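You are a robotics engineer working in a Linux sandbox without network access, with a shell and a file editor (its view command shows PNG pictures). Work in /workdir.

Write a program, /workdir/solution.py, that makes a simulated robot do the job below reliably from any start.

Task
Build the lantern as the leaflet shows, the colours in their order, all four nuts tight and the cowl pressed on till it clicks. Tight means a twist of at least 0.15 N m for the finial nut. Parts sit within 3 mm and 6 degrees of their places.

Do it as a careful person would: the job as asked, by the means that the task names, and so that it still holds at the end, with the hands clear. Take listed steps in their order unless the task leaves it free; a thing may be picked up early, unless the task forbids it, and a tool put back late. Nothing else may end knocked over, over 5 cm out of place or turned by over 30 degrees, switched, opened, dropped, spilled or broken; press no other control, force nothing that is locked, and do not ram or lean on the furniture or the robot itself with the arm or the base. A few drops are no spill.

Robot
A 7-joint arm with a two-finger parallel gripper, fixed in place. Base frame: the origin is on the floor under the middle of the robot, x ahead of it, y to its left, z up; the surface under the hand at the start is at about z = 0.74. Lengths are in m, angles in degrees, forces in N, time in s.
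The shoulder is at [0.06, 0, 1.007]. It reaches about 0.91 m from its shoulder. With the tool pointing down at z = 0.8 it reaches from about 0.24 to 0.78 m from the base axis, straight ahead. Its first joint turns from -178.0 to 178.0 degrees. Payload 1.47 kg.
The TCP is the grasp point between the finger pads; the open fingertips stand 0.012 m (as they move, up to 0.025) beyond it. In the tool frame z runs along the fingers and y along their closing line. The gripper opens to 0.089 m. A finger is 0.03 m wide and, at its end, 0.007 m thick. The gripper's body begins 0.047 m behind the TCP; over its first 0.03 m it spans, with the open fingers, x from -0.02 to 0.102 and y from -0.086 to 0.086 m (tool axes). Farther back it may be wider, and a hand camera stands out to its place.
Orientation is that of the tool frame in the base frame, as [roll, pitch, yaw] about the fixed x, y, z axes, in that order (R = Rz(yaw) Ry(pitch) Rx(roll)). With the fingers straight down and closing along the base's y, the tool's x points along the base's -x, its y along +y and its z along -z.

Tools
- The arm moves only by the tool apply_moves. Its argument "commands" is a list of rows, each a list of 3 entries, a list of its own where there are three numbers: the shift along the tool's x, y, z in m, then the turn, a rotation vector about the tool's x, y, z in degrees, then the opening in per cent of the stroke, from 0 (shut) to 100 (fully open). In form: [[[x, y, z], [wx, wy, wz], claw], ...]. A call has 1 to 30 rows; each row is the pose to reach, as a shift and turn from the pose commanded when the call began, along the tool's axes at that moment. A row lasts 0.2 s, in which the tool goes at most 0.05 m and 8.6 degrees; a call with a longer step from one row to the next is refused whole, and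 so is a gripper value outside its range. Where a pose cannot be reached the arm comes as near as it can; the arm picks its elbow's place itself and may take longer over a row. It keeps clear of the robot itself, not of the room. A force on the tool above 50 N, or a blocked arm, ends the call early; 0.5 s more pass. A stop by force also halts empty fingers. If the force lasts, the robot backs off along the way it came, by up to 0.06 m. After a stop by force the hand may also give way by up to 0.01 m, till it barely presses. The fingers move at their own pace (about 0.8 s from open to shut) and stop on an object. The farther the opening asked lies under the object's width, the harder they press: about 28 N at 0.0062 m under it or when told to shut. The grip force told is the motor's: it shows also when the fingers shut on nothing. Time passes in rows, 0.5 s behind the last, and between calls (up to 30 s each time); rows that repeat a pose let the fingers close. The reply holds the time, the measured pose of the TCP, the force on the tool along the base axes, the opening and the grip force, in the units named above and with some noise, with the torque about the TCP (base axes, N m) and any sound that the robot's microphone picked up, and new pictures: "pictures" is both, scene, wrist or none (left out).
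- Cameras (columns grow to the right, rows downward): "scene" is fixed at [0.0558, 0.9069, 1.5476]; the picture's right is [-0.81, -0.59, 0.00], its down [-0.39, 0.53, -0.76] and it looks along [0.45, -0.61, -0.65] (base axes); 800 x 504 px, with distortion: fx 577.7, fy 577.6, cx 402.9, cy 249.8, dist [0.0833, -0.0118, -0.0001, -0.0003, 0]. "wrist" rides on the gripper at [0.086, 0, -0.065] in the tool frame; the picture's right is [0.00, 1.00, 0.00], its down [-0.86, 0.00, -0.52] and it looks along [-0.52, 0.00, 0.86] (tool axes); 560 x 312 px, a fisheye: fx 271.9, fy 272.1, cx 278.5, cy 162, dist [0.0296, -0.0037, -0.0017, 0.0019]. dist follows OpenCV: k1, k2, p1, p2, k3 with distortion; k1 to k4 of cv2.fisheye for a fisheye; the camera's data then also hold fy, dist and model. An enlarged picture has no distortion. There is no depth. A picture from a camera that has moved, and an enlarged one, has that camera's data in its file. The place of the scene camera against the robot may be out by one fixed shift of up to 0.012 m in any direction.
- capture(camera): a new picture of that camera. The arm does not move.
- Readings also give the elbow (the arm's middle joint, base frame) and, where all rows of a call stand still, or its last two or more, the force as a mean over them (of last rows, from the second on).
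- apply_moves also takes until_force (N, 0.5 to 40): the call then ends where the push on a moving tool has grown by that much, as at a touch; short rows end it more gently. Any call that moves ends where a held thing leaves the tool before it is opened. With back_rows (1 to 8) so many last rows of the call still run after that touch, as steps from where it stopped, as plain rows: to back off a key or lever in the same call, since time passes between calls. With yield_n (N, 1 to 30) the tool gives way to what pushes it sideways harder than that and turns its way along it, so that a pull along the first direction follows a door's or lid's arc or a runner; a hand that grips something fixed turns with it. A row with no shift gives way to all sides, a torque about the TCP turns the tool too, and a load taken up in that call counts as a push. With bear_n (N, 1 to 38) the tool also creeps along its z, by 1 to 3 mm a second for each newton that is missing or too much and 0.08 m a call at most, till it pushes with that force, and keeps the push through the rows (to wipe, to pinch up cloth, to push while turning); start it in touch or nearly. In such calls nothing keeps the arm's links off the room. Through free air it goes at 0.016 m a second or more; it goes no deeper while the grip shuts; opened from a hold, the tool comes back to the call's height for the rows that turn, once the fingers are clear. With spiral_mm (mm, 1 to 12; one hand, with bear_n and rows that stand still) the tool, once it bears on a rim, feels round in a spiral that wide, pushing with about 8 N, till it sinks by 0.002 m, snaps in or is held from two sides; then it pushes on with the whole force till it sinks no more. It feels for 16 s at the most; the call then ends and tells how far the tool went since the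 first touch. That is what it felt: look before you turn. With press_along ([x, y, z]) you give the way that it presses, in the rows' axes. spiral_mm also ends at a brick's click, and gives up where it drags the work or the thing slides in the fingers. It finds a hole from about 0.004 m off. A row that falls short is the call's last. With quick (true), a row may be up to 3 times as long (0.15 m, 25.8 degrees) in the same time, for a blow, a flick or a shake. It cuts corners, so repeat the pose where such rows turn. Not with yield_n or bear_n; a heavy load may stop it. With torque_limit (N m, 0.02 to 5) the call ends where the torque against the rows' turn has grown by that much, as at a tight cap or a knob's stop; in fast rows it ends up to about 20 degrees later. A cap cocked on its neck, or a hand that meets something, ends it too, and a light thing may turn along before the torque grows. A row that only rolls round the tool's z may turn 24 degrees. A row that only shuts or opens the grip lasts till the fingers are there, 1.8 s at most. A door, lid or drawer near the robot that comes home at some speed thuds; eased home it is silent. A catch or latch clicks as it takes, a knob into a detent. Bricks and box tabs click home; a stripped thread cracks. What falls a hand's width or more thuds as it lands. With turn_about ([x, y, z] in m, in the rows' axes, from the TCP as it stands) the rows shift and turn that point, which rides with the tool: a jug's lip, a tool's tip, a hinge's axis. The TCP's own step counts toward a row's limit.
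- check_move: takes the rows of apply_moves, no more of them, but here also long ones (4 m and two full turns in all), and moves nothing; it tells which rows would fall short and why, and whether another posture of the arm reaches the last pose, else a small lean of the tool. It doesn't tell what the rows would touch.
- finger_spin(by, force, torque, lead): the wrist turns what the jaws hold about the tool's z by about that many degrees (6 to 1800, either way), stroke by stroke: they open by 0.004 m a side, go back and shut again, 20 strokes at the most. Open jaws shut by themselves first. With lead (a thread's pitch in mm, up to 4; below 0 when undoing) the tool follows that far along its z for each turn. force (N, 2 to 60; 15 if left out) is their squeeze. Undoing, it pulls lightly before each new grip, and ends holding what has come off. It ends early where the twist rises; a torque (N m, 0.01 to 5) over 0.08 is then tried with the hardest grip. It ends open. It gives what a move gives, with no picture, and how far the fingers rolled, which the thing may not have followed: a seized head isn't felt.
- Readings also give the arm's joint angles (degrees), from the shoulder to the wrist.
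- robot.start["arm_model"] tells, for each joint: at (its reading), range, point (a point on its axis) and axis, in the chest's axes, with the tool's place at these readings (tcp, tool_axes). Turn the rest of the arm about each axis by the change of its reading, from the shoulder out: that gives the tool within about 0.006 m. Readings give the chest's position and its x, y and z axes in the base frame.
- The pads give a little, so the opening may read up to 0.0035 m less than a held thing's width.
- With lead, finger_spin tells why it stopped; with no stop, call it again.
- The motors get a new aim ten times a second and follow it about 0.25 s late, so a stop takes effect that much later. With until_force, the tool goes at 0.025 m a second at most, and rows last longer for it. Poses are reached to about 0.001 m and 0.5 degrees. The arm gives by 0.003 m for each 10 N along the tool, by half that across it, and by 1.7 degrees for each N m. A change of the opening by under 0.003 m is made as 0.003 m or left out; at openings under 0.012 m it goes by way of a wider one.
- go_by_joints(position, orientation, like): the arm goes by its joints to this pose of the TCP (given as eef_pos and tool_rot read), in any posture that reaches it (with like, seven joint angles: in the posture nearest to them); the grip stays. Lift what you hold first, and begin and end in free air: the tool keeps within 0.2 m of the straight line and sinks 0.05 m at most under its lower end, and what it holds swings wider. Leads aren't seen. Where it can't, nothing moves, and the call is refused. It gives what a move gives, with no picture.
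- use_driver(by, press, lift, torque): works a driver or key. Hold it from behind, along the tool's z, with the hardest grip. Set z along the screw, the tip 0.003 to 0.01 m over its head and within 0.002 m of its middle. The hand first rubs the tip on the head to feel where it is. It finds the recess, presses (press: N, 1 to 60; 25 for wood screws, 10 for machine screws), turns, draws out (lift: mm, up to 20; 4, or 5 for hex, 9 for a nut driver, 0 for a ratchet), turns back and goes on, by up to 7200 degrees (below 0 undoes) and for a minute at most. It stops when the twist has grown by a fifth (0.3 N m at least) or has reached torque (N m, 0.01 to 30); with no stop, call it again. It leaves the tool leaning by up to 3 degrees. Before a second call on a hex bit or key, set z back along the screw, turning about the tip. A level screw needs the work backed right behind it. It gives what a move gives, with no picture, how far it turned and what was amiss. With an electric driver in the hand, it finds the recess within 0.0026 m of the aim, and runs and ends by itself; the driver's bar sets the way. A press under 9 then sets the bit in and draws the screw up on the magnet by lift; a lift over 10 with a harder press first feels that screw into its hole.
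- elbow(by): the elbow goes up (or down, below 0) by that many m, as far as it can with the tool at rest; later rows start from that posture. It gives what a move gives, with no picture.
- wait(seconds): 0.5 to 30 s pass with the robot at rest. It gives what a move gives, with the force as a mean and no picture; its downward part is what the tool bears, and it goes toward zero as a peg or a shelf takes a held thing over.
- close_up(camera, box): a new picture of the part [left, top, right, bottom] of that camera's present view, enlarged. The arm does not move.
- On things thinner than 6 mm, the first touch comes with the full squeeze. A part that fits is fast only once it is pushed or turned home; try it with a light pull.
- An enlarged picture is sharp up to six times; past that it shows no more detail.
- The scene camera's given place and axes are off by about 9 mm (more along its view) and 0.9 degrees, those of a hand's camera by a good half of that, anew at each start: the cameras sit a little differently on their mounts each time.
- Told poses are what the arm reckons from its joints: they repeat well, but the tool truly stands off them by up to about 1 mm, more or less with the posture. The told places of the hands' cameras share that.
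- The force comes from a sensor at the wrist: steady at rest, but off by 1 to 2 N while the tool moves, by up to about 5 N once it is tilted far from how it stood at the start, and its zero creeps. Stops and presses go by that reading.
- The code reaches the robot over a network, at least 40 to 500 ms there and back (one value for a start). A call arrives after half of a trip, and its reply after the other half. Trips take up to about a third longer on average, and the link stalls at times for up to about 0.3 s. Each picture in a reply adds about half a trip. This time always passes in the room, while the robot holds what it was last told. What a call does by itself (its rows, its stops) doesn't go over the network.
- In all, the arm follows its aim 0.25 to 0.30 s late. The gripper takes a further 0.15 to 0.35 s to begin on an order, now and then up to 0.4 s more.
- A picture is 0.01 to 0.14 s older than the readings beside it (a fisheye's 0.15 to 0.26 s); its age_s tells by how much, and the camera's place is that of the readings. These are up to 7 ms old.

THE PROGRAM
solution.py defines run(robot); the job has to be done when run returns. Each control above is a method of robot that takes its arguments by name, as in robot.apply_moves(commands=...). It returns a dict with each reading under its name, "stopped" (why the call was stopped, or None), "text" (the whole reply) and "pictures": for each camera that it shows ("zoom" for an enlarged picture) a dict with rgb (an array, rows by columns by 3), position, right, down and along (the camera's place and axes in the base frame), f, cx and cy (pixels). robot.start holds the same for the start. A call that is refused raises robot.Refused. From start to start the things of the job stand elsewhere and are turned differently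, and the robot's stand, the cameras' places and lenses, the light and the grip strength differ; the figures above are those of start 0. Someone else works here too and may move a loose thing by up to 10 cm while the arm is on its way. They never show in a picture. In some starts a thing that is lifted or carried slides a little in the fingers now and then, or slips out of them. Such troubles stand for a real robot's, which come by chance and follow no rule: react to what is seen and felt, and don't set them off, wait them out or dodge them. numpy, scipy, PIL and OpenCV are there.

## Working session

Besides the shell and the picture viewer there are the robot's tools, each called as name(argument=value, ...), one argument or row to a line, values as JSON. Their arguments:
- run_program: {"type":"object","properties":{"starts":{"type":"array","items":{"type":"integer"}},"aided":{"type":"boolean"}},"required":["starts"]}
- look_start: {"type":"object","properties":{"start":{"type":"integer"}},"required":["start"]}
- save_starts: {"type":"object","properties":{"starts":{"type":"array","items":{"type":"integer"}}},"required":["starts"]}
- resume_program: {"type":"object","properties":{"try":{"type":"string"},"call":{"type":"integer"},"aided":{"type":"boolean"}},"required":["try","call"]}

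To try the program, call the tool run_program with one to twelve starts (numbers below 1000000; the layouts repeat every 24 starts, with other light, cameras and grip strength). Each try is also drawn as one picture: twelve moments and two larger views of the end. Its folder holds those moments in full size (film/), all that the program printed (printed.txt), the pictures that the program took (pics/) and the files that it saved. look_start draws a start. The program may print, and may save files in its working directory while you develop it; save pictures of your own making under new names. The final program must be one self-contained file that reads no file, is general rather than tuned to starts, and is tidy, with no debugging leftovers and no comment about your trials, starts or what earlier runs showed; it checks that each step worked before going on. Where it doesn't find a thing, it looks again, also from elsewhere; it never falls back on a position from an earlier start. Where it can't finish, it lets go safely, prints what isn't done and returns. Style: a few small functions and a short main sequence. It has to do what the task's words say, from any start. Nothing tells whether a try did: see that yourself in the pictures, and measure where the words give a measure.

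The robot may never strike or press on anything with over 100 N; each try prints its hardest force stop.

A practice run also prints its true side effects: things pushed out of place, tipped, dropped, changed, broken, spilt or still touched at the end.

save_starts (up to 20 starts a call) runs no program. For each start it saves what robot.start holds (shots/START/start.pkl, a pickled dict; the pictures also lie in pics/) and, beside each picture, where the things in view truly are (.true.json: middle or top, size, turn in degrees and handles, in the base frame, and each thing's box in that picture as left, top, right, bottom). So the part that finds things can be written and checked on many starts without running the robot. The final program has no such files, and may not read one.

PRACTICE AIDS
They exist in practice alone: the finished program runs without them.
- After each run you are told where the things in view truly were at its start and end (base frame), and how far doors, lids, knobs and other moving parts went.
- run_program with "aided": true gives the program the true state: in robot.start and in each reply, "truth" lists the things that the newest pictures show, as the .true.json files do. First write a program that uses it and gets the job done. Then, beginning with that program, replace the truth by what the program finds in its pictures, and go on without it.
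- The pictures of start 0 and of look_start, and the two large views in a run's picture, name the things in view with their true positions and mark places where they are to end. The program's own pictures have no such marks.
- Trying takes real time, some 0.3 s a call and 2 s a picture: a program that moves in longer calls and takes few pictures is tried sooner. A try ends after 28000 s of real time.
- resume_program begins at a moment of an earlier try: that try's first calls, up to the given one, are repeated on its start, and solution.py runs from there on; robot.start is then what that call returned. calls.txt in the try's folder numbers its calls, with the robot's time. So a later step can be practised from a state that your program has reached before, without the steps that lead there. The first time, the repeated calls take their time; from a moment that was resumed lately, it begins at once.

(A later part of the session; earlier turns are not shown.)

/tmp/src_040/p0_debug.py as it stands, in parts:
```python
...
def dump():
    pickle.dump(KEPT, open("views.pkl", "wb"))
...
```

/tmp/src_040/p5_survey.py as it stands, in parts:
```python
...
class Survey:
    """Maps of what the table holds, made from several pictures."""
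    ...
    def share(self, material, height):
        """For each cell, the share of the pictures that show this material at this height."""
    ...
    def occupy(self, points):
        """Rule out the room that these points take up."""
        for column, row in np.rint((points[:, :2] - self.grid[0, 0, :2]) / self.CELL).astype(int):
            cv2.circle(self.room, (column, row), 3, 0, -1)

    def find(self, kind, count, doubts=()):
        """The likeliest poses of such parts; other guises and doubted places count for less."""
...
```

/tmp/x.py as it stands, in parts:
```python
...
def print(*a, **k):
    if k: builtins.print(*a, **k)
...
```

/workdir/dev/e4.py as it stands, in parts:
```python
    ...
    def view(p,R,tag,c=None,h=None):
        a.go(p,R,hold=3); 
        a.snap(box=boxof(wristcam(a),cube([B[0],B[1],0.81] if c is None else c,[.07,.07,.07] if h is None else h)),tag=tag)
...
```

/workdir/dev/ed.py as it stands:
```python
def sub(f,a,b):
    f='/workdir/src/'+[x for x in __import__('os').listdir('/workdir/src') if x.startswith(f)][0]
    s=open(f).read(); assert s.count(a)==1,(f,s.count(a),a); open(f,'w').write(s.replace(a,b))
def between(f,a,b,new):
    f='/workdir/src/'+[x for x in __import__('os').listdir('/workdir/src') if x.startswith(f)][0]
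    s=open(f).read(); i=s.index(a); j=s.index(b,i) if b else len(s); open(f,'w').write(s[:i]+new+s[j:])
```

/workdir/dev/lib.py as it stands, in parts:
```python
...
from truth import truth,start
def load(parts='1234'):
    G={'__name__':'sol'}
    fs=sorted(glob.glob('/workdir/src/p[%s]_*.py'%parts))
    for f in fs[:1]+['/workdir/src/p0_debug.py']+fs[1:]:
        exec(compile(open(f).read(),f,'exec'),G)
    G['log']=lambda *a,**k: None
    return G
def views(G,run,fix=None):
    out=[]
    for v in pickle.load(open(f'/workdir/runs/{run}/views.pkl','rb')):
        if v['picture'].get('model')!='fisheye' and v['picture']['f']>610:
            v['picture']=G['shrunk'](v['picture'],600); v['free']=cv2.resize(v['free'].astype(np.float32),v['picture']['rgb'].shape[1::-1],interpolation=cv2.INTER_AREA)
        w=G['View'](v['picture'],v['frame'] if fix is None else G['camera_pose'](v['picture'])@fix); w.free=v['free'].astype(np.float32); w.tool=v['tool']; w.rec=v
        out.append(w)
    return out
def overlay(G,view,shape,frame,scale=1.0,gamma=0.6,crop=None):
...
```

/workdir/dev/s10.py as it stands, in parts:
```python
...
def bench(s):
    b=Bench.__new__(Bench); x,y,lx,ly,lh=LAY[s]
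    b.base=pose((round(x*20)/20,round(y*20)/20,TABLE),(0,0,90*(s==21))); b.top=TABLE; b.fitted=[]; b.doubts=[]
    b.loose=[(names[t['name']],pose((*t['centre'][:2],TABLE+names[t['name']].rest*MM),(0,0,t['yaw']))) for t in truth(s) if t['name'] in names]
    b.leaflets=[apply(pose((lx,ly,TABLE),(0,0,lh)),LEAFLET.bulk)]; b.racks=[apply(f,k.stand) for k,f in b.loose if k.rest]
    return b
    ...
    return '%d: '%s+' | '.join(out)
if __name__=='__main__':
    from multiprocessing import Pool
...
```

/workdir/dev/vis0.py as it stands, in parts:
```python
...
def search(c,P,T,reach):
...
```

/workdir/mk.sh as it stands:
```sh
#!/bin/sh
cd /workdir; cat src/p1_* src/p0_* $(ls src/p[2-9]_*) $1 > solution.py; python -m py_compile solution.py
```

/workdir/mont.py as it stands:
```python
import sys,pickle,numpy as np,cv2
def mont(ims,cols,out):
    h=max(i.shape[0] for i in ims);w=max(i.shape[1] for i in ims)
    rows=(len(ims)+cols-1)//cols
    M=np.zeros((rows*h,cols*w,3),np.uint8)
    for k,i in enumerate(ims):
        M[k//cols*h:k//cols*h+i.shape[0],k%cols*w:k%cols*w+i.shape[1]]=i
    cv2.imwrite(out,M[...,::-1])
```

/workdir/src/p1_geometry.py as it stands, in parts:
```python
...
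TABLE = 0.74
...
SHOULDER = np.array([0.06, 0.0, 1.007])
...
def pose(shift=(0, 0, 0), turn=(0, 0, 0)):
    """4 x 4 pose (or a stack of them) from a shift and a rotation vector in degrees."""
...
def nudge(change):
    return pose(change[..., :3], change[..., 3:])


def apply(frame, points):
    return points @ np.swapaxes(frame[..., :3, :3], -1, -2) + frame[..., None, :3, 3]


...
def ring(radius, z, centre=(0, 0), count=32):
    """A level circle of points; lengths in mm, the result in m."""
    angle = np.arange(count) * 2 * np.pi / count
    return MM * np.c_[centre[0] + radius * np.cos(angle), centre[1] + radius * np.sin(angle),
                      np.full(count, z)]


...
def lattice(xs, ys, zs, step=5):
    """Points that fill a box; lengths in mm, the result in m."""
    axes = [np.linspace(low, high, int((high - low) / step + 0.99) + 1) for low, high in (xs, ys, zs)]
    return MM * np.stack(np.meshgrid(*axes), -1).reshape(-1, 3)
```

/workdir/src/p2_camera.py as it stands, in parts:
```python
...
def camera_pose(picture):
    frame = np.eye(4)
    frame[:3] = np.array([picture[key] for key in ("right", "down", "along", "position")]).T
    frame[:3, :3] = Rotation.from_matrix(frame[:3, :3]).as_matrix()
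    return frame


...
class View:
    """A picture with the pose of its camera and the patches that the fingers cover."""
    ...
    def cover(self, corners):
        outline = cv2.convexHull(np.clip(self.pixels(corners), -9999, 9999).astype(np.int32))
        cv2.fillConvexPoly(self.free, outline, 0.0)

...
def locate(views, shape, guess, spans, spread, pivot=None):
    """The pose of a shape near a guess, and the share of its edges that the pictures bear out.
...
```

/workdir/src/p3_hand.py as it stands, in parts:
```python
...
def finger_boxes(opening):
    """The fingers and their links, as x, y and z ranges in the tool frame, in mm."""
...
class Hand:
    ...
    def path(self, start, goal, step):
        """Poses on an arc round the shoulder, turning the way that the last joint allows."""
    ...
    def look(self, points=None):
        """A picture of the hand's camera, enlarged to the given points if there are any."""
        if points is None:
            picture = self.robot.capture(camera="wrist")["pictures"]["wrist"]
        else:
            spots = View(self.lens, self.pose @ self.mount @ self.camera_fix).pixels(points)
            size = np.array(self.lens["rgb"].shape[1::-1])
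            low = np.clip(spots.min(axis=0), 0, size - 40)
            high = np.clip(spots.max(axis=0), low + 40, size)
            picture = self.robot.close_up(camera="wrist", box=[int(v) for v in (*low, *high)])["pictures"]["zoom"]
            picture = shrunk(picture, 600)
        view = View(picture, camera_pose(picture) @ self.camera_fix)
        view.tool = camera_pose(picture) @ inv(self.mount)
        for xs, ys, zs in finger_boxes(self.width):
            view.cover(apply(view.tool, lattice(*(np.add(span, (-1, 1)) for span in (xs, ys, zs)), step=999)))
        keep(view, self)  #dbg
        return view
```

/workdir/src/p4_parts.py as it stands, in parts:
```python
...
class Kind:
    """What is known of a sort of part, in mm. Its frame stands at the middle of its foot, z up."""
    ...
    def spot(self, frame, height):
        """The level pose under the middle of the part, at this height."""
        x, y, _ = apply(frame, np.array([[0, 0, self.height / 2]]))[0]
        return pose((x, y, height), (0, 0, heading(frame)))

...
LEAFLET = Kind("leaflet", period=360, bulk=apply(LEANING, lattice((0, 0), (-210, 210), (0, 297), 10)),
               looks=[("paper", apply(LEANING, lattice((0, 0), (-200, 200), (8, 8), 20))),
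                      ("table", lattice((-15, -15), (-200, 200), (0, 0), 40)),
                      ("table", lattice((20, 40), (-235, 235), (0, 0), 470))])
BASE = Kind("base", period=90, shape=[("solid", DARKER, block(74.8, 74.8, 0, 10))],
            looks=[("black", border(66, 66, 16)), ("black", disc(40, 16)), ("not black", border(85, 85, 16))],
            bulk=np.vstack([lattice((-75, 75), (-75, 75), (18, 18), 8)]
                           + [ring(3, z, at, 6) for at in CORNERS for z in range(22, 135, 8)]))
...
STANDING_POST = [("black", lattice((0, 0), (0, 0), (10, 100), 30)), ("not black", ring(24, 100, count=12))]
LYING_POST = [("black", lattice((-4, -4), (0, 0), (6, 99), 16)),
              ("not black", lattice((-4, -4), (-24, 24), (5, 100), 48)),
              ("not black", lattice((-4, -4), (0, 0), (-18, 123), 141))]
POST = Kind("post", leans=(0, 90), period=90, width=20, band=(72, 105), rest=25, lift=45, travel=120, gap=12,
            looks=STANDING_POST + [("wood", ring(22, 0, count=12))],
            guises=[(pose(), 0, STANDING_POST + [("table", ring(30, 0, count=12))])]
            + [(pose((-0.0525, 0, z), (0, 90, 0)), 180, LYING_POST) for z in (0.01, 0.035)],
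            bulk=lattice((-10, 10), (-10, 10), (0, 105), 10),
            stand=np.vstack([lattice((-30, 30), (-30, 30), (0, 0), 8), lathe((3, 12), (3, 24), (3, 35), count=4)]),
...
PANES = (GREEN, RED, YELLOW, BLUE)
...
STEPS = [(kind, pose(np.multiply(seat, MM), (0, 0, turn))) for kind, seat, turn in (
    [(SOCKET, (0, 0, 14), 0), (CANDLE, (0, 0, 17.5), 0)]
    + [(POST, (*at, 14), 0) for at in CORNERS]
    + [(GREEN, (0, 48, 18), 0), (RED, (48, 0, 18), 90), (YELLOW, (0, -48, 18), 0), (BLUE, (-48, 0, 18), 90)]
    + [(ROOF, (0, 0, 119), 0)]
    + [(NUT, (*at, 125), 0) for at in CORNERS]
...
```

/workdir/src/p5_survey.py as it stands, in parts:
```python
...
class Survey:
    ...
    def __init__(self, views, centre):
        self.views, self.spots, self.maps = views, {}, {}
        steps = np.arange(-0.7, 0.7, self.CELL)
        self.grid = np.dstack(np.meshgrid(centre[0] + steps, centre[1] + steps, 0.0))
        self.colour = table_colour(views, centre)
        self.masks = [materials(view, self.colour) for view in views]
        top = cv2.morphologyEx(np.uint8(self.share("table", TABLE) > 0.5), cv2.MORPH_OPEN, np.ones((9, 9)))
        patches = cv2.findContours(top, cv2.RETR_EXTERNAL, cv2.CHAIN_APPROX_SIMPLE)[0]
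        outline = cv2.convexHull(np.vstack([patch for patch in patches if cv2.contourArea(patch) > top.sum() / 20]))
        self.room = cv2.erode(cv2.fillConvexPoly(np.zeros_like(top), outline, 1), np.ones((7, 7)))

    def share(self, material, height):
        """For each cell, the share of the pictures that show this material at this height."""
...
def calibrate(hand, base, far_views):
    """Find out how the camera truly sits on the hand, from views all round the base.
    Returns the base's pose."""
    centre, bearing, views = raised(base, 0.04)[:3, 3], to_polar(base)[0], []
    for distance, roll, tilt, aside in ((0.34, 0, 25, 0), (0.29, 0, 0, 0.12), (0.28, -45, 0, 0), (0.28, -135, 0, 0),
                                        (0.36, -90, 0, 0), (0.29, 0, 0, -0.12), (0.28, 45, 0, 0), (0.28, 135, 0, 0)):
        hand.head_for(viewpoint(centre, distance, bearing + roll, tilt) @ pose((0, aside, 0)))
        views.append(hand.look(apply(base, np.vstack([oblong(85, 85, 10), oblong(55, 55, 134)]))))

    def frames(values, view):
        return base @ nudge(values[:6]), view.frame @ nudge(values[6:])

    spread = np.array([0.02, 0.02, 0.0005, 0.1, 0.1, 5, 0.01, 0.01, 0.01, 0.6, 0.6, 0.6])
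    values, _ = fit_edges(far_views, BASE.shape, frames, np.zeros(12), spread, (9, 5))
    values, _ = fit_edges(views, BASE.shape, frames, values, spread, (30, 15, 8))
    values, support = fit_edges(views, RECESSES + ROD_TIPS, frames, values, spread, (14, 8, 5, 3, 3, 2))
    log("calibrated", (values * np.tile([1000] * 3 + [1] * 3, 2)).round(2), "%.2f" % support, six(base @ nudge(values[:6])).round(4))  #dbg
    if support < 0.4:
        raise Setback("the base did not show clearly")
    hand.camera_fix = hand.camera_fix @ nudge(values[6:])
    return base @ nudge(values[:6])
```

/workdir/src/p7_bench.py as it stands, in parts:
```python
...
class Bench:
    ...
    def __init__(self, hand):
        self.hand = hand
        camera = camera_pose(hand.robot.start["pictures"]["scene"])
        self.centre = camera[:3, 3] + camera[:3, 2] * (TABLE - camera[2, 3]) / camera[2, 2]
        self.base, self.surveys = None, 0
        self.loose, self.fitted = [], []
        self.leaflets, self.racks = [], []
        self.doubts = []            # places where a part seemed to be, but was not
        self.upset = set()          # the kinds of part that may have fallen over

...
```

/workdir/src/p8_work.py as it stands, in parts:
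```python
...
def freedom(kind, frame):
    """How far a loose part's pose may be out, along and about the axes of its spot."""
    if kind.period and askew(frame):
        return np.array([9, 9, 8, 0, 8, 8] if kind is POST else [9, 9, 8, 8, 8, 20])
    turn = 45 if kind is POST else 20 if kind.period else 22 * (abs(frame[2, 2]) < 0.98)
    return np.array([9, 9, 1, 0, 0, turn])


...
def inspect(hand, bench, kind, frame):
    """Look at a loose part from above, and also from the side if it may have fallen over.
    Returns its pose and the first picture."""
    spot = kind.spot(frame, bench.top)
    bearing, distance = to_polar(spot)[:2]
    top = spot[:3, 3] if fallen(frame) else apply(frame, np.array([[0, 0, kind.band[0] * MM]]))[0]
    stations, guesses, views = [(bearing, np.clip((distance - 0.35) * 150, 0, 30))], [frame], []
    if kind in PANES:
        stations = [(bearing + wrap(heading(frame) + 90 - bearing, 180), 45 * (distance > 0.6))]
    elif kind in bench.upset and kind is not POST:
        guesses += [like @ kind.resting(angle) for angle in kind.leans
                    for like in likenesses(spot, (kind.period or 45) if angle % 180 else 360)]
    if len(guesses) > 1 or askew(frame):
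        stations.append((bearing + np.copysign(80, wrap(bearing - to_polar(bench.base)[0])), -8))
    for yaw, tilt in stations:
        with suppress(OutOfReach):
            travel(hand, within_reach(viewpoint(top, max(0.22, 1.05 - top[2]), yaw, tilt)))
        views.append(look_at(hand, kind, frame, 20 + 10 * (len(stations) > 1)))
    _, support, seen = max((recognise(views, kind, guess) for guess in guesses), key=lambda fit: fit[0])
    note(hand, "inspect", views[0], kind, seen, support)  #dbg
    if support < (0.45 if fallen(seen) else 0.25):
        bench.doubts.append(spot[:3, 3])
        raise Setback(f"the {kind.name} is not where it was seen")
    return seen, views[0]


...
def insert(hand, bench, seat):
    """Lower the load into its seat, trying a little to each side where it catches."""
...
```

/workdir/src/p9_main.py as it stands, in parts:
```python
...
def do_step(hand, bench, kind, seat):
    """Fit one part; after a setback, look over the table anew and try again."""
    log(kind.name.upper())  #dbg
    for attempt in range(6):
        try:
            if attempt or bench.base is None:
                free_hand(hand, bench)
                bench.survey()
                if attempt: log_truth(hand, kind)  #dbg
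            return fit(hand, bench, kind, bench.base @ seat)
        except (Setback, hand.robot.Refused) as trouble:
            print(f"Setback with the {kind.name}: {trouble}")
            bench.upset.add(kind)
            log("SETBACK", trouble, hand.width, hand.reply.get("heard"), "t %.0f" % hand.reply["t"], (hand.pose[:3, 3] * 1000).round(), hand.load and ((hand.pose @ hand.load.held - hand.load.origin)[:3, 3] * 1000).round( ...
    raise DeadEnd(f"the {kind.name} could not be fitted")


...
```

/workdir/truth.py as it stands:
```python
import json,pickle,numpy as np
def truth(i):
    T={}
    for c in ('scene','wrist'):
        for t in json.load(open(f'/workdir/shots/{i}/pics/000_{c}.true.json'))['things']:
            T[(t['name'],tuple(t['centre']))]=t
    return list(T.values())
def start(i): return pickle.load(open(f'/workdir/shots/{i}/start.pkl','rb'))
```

```bash
cd /workdir/dev && cat > s17.py <<'E'
# posts off their rack in saved surveys: score at the truth against the best false score
from lib import *
import re,glob
G=load('1234567'); globals().update({k:v for k,v in G.items() if k!="__name__"})
def cases():
    for run in ('045_start58','045_start62','045_start67','045_start70','044_start58','044_start59','044_start62','044_start67','041_start45'):
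        L=open(f'/workdir/runs/{run}/log1.txt').read().splitlines()
        b=np.array(re.findall(r'[-\d.]+',[l for l in L if l.startswith('calibrated')][0].split(']')[1].split('[')[1]),float)
        s=int(run.split('start')[1]); camera=camera_pose(start(s%24)["pictures"]["scene"]); centre=camera[:3,3]+camera[:3,2]*(TABLE-camera[2,3])/camera[2,2]
        V=views(G,run); V=views(G,run,V[-1].rec['fix']); seen={}
        for i,l in enumerate(L):
            if l.startswith('  TRUTH [(\'corner'):
                nxt=[x for x in L[i:i+4] if 'inspect #' in x]
                if not nxt: continue
                n=int(re.search(r'#(\d+)',nxt[0])[1]); T=[(np.array(eval(a)),int(t)) for a,t in re.findall(r"(\[[-\d., ]+\]), (\d+)",l)]
                odd=[(p,t) for p,t in T if abs(p[2]-0.818)>.003 and abs(p[2]-0.807)>.003]
                key=str([p.round(2) for p,_ in odd]); seen[key]=seen.get(key,0)+1
                if odd and seen[key]<3: yield run,n,V[:8],V[n-8:n],centre,nudge(b),T,odd
if __name__=='__main__':
    import pickle
    out=[]
    for run,n,V0,V,centre,base,T,odd in cases():
        S0=Survey(V0,centre); S0.find(BASE,1); leaf=S0.find(LEAFLET,1)
        for v in V: v.rec=None
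        out.append((run,n,[(v.picture,v.frame,v.free>0.5) for v in V],centre,base,leaf,T,odd))
    pickle.dump(out,open('/tmp/posts.pkl','wb')); print(len(out))
E
time python s17.py; cat > s18.py <<'E'
from lib import *
import pickle
G=load('1234567'); globals().update({k:v for k,v in G.items() if k!="__name__"})
C=pickle.load(open('/tmp/posts.pkl','rb'))
def survey(c):
    run,n,P,centre,base,leaf,T,odd=c; V=[]
    for p,f,fr in P: v=View(p,f); v.free=fr.astype(np.float32); V.append(v)
    S=Survey(V,centre); S.occupy(np.vstack([apply(base,BASE.bulk)]+[apply(f,LEAFLET.bulk) for f in leaf])); return S
if __name__=='__main__':
  ims=[]
  for i in map(int,sys.argv[1].split(',')):
    c=C[i]; S=survey(c)
    im=np.dstack([S.share('black',TABLE+0.016),S.share('table',TABLE),S.room*0.5+0.5*S.share('wood',TABLE+0.024)]); im=np.ascontiguousarray((im*255).astype(np.uint8)[20:330,50:330])
    for p,t in c[7]: cv2.circle(im,tuple(np.rint((p[:2]-S.grid[0,0,:2])/S.CELL-(50,20)).astype(int)),16,(255,255,255),1)
    ims.append(cv2.resize(im,None,fx=1.5,fy=1.5))
  mont(ims,3,'/workdir/v/m1.png')
  print([(i,c[0][2:],c[1]) for i,c in enumerate(C)])
E
python s18.py 3,7,11
```

```text
36
[(0, '5_start58', 30), (1, '5_start58', 42), (2, '5_start58', 57), (3, '5_start58', 72), (4, '5_start62', 30), (5, '5_start62', 42), (6, '5_start62', 54), (7, '5_start67', 30), (8, '5_start67', 39), (9, '5_start67', 51), (10, '5_start67', 63), (11, '5_start67', 78), (12, '5_start67', 88), (13, '5_start70', 41), (14, '5_start70', 53), (15, '5_start70', 65), (16, '5_start70', 76), (17, '5_start70', 87), (18, '5_start70', 173), (19, '4_start58', 52), (20, '4_start58', 64), (21, '4_start58', 82), (22, '4_start58', 94), (23, '4_start59', 55), (24, '4_start59', 67), (25, '4_start59', 79), (26, '4_start59', 103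), (27, '4_start62', 109), (28, '4_start62', 119), (29, '4_start62', 140), (30, '4_start62', 150), (31, '4_start67', 116), (32, '4_start67', 126), (33, '1_start45', 30), (34, '1_start45', 46), (35, '1_start45', 56)]
real	0m33.144s
user	0m30.633s
sys	0m3.030s
```

View /workdir/v/m1.png

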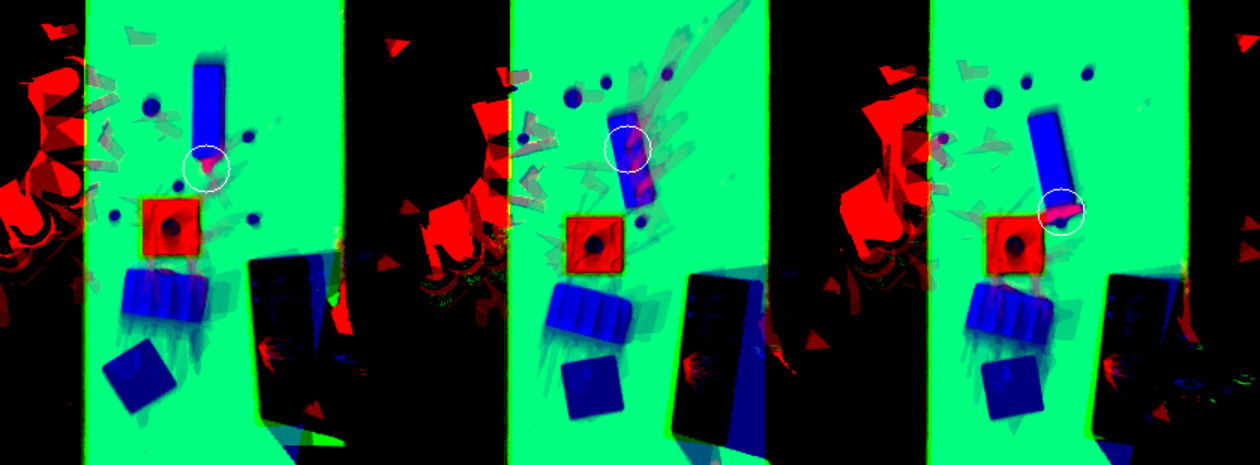

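```bash
cd /workdir/dev && cat > /tmp/m.py <<'E'
import sys; sys.path.insert(0,'/workdir/dev')
from lib import *
G=load('12'); V=views(G,'045_start58'); ims=[]
for i in (2,66):
    v=V[i]; im=(255*(v.rgb/255.)**0.6).astype(np.uint8); im[...,2]=np.where(v.free<0.5,np.maximum(im[...,2],160),im[...,2]); ims.append(im); print(v.rec['width'])
mont(ims,2,'/workdir/v/m1.png')
E
python /tmp/m.py
```

```text
0.0888
0.0445
```

View /workdir/v/m1.png

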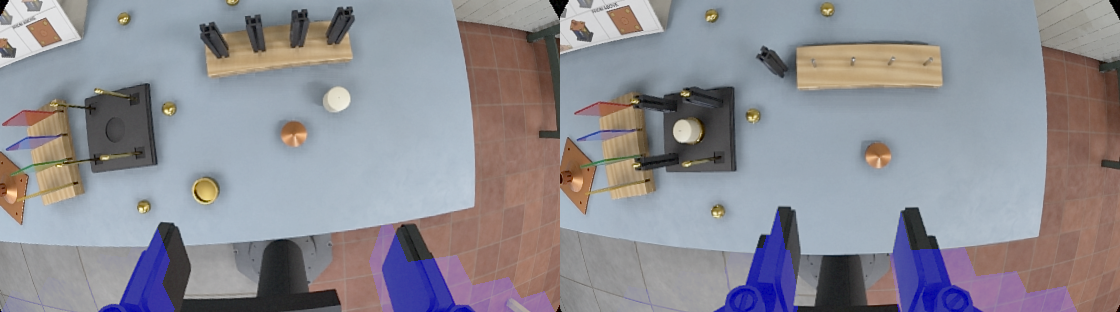

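```bash
cd /workdir && cat > /tmp/e.py <<'E'
import sys; sys.path.insert(0,'/workdir/dev')
from ed import *
sub('p1','int((high - low) / step + 0.99) + 1','int(np.ceil((high - low) / step)) + 1')
sub('p3','''        for xs, ys, zs in finger_boxes(self.width):
            view.cover(apply(view.tool, lattice(*(np.add(span, (-1, 1)) for span in (xs, ys, zs)), step=999)))
''','''        margin = (-7, 7) if points is None else (-0.5, 0.5)
        for box in finger_boxes(self.width):
            view.cover(apply(view.tool, lattice(*np.add(box, margin), step=15)))
''')
sub('p5','''cv2.fillConvexPoly(np.zeros_like(top), outline, 1), np.ones((7, 7)))
''','''cv2.fillConvexPoly(np.zeros_like(top), outline, 1), np.ones((7, 7)))
        self.room[norm((self.grid - SHOULDER)[..., :2], axis=2) > 0.92] = 0
''')
s=open('/workdir/dev/lib.py').read()
s=s.replace("        out.append(w)\n","""        if REMASK:
            w.free[:]=1; m=7 if v['picture'].get('model')=='fisheye' else 0.5
            for box in G['finger_boxes'](v['width']): w.cover(G['apply'](w.tool,G['lattice'](*np.add(box,(-m,m)),step=15)))
        out.append(w)
""").replace("def load(","REMASK=True\ndef load(")
open('/workdir/dev/lib.py','w').write(s)
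E
python /tmp/e.py; cd dev; python s17.py; cat > s19.py <<'E'
from s18 import *
import s18
from multiprocessing import Pool
exec(sys.argv[1] if len(sys.argv)>1 else '')
def job(i):
    c=C[i]; S=survey(c); out=[]; G['log']=lambda *a,**k: out.append((float(a[2]),a[3][:2],a[4]))
    S.find(POST,9); T=c[6]
    def who(p): 
        d=[norm(p-q[:2]) for q,_ in T]; k=np.argmin(d); return k if d[k]<0.03 else None
    odd=[k for k,(q,t) in enumerate(T) if any(q is p or (q==p).all() for p,_ in c[7])]
    false=[(s,p,l) for s,p,l in out if who(p) is None][:1]
    return '%d '%i+' '.join('[%d %.3f: %s]'%(T[k][1],T[k][0][2],next(('%.2f %s e%.0f'%(s,l[5:],1000*norm(p-T[k][0][:2])) for s,p,l in out if who(p)==k),'-')) for k in odd)+' false '+' '.join('%.2f %s %s'%(s,p.round(2),l[5:]) for s,p,l in false)
with Pool(2) as P: print('\n'.join(P.map(job,range(len(C)))))
E
time python s19.py
```

```text
36
0 [0 0.793: 0.28 0 e5] false 0.25 [0.67 0.07] 90
1 [0 0.793: 0.26 0 e5] [90 0.750: 0.49 90 e2] false 0.28 [ 0.67 -0.18] 90
2 [0 0.793: 0.27 90 e20] [90 0.750: 0.46 90 e2] false 0.25 [0.68 0.07] 90
3 [0 0.793: 0.28 0 e5] false 0.26 [0.67 0.07] 90
4 [112 0.768: 0.33 90 e4] false 0.26 [ 0.72 -0.08] 90
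5 [112 0.768: 0.33 90 e13] false 0.25 [0.73 0.12] 90
6 [0 0.793: 0.32 0 e2] [112 0.768: 0.32 90 e14] false 0.18 [0.68 0.  ] 90
7 [0 0.923: 0.29 0 e18] false 0.26 [0.64 0.08] 90
8 [0 0.923: -] false 0.27 [0.63 0.02] 90
9 [90 0.750: 0.46 90 e2] false 0.20 [0.67 0.04] 90
10 [90 0.750: 0.35 90 e4] [90 0.750: 0.49 90 e5] false 0.18 [ 0.68 -0.03] 90
11 [90 0.750: 0.35 90 e1] false 0.21 [0.45 0.34] 90
12 [90 0.750: 0.38 90 e1] false 0.29 [0.29 0.01] 90
13 [90 0.750: 0.41 90 e4] false 0.28 [ 0.8  -0.05] 90
14 [90 0.750: 0.33 90 e18] [90 0.750: 0.26 90 e18] false 0.28 [ 0.75 -0.12] 0
15 [90 0.750: 0.25 90 e15] [90 0.750: 0.30 90 e4] false 0.18 [ 0.4  -0.14] 90
16 [90 0.750: 0.27 90 e16] [90 0.750: 0.29 90 e2] false 0.20 [ 0.64 -0.03] 90
17 [90 0.750: 0.30 90 e21] [90 0.750: -] false 0.23 [0.66 0.05] 90
18 [90 0.750: 0.27 90 e18] [90 0.750: 0.29 90 e6] false 0.24 [ 0.65 -0.01] 90
19 [0 0.793: 0.31 0 e7] false 0.23 [ 0.67 -0.12] 90
20 [90 0.750: 0.46 90 e4] false 0.21 [ 0.67 -0.19] 90
21 [90 0.750: 0.48 90 e3] false 0.26 [ 0.67 -0.18] 90
22 [90 0.750: 0.48 90 e3] false 0.20 [0.68 0.11] 90
23 [90 0.750: 0.46 90 e2] false 0.28 [ 0.72 -0.02] 90
24 [90 0.750: 0.47 90 e4] false 0.23 [0.73 0.05] 90
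25 [90 0.750: 0.32 90 e4] [90 0.750: 0.47 90 e4] false 0.20 [0.34 0.19] 90
26 [180 0.793: 0.33 0 e8] false 0.24 [0.56 0.04] 90
27 [90 0.775: 0.48 90 e4] false 0.26 [0.73 0.05] 90
28 [90 0.775: 0.48 90 e4] false 0.26 [0.72 0.12] 90
29 [0 0.793: 0.32 0 e5] [90 0.775: 0.48 90 e4] false 0.22 [0.63 0.21] 90
30 [0 0.793: 0.33 0 e5] [90 0.775: 0.47 90 e4] false 0.24 [0.29 0.01] 90
31 [90 0.775: 0.39 90 e10] false 0.24 [0.63 0.02] 90
32 [90 0.775: 0.38 90 e14] false 0.24 [0.29 0.04] 90
33 [0 0.793: 0.35 0 e4] false 0.30 [0.63 0.58] 90
34 [0 0.793: 0.26 0 e6] false 0.30 [-0.45  0.55] 90
35 [0 0.793: 0.26 0 e5] false 0.23 [-0.48  0.54] 90
real	0m33.129s
user	0m54.517s
sys	0m5.299s
```

```bash
cd /workdir/dev && cat > /tmp/v.sh <<'E'
python s19.py "$1" | python -c "
import sys,re,numpy as np
st=[];ly=[];fa=[];mar=[]
for l in sys.stdin:
    f=float(l.split('false ')[1].split()[0]) if l.split('false ')[1].strip() else 0.12; fa.append(f)
    for t,z,s,k in re.findall(r'\[(\d+) ([\d.]+): ([\d.]+|-) ?(\d+)?',l):
        if z=='0.923': continue
        s=0 if s=='-' else float(s); (st if z=='0.793' else ly).append(s); mar.append((round(s-f,2),l.split()[0],t,k))
print('standing',np.sort(st)[:5],'lying',np.sort(ly)[:8],'false',np.sort(fa)[::-1][:8]); print(sorted(mar)[:8])"
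E
L='lambda A,B:[(pose(),0,A)]+[(pose((-0.0525,0,z),(0,90,0)),180,B) for z in (0.01,0.035)]'
sh /tmp/v.sh "POST.guises=($L)(STANDING_POST, LYING_POST+[('black',lattice((0,0),(-6,6),(6,99),16))])"
sh /tmp/v.sh "POST.guises=($L)(STANDING_POST+[('not wood',ring(22,25,count=12))], LYING_POST+[('black',lattice((-8,-8),(-5,5),(6,99),16))])"
```

```text
standing [0.35 0.36 0.4  0.41 0.41] lying [0.26 0.26 0.26 0.26 0.27 0.28 0.28 0.28] false [0.32 0.31 0.3  0.29 0.28 0.28 0.27 0.27]
[(-0.02, '4', '112', '0'), (-0.01, '32', '90', '90'), (0.01, '14', '90', '0'), (0.02, '14', '90', '90'), (0.03, '17', '90', '0'), (0.03, '18', '90', '90'), (0.04, '16', '90', '90'), (0.04, '17', '90', '0')]
standing [0.35 0.36 0.39 0.41 0.41] lying [0.22 0.22 0.26 0.26 0.27 0.27 0.28 0.28] false [0.3  0.29 0.28 0.26 0.26 0.25 0.24 0.24]
[(-0.04, '4', '112', '0'), (-0.01, '14', '90', '0'), (0.02, '14', '90', '0'), (0.02, '16', '90', '90'), (0.02, '18', '90', '90'), (0.03, '17', '90', '0'), (0.04, '17', '90', '0'), (0.05, '16', '90', '0')]
```

```bash
cd /workdir && cat > /tmp/e.py <<'E'
import sys; sys.path.insert(0,'/workdir/dev')
from ed import *
sub('p4','''LYING_POST = [("black", lattice((-4, -4), (0, 0), (6, 99), 16)),
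''','''LYING_POST = [("black", lattice((-4, -4), (0, 0), (6, 99), 16)), ("black", lattice((0, 0), (-6, 6), (6, 99), 16)),
''')
sub('p4','''guises=[(pose(), 0, STANDING_POST + [("table", ring(30, 0, count=12))])]
            + [(pose''','''guises=[(pose(), 0, STANDING_POST)] + [(pose''')
sub('p4','Kind("post", leans=(0, 90)','Kind("post", leans=(0, 70, 90)')
sub('p8','elif kind in bench.upset and kind is not POST:','elif kind in bench.upset:')
sub('p9','for attempt in range(6):','for attempt in range(10):')
E
python /tmp/e.py; ./mk.sh; cd dev; cat > s20.py <<'E'
# replay of the close looks with the present masks and models
from lib import *
import lib,glob
from multiprocessing import Pool
G=load('12345678'); globals().update({k:v for k,v in G.items() if k!="__name__"})
K={k.name:k for k,_ in STEPS}
def job(run):
    out=[]; V=views(G,run)
    for a,b in zip(V,V[1:]):
        if b.rec['fits'] and b.rec['fits'][0][0]=='near' and b.rec['fits'][0][3]>0.22 and a.rec['fits'] and 'truth' in b.rec and not b.rec['truth'].get('tilt'):
            kind=K[b.rec['fits'][0][1]]; frame=a.rec['fits'][0][2]; spot=kind.spot(frame,TABLE); spread=np.minimum(freedom(kind, frame), (2, 2, 0.7, 0, 2, 2))
            s,p=locate([b],kind.shape,frame,(0, 4, 0, 0, 0, 3) if kind in PANES else (0,) * 6,spread,spot)
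            out.append((kind.name,p,b.rec['fits'][0][3],1000*norm(s[:2,3]-b.rec['truth']['centre'][:2])))
    return out
runs=[d.split('/')[-1] for r in ('040','041') for d in glob.glob('/workdir/runs/%s_*'%r)]
with Pool(2) as P: R=sum(P.map(job,runs,1),[])
for n in K:
    A=np.array([x[1:] for x in R if x[0]==n]); print(n,len(A),'new min/med',np.percentile(A[:,0],[0,50]).round(2),'old',np.percentile(A[:,1],[0,50]).round(2),'err max %.1f'%A[:,2].max())
E
python s20.py
```

```text
socket 16 new min/med [0.45 0.56] old [0.46 0.57] err max 1.5
candle 15 new min/med [0.71 0.85] old [0.71 0.85] err max 1.9
post 75 new min/med [0.43 0.63] old [0.43 0.63] err max 2.4
green pane 17 new min/med [0.41 0.52] old [0.46 0.55] err max 2.0
red pane 17 new min/med [0.49 0.57] old [0.47 0.56] err max 1.6
yellow pane 18 new min/med [0.27 0.49] old [0.33 0.46] err max 2.0
blue pane 17 new min/med [0.31 0.51] old [0.36 0.52] err max 1.8
roof 17 new min/med [0.48 0.72] old [0.52 0.67] err max 2.9
nut 60 new min/med [0.45 0.64] old [0.52 0.64] err max 1.6
cowl 14 new min/med [0.74 0.79] old [0.74 0.79] err max 1.7
```

```bash
cd /workdir && ls && cat mk.sh final.sh && wc -l src/*.py && ./mk.sh && python -c "import solution" && echo ok
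```

```text
__pycache__
dev
final.sh
mk.sh
mont.py
pics
runs
shots
show.py
solution.py
src
start0
truth.py
v
#!/bin/sh
cd /workdir; cat src/p1_* src/p0_* $(ls src/p[2-9]_*) $1 > solution.py; python -m py_compile solution.py
#!/bin/sh
cd /workdir; cat $(ls src/p[1-9]_*) | grep -v '#dbg$' > solution.py; python -m py_compile solution.py
   38 src/p0_debug.py
  122 src/p1_geometry.py
  175 src/p2_camera.py
  154 src/p3_hand.py
  149 src/p4_parts.py
  136 src/p5_survey.py
  146 src/p6_plan.py
   71 src/p7_bench.py
  234 src/p8_work.py
   88 src/p9_main.py
 1313 total
ok
```

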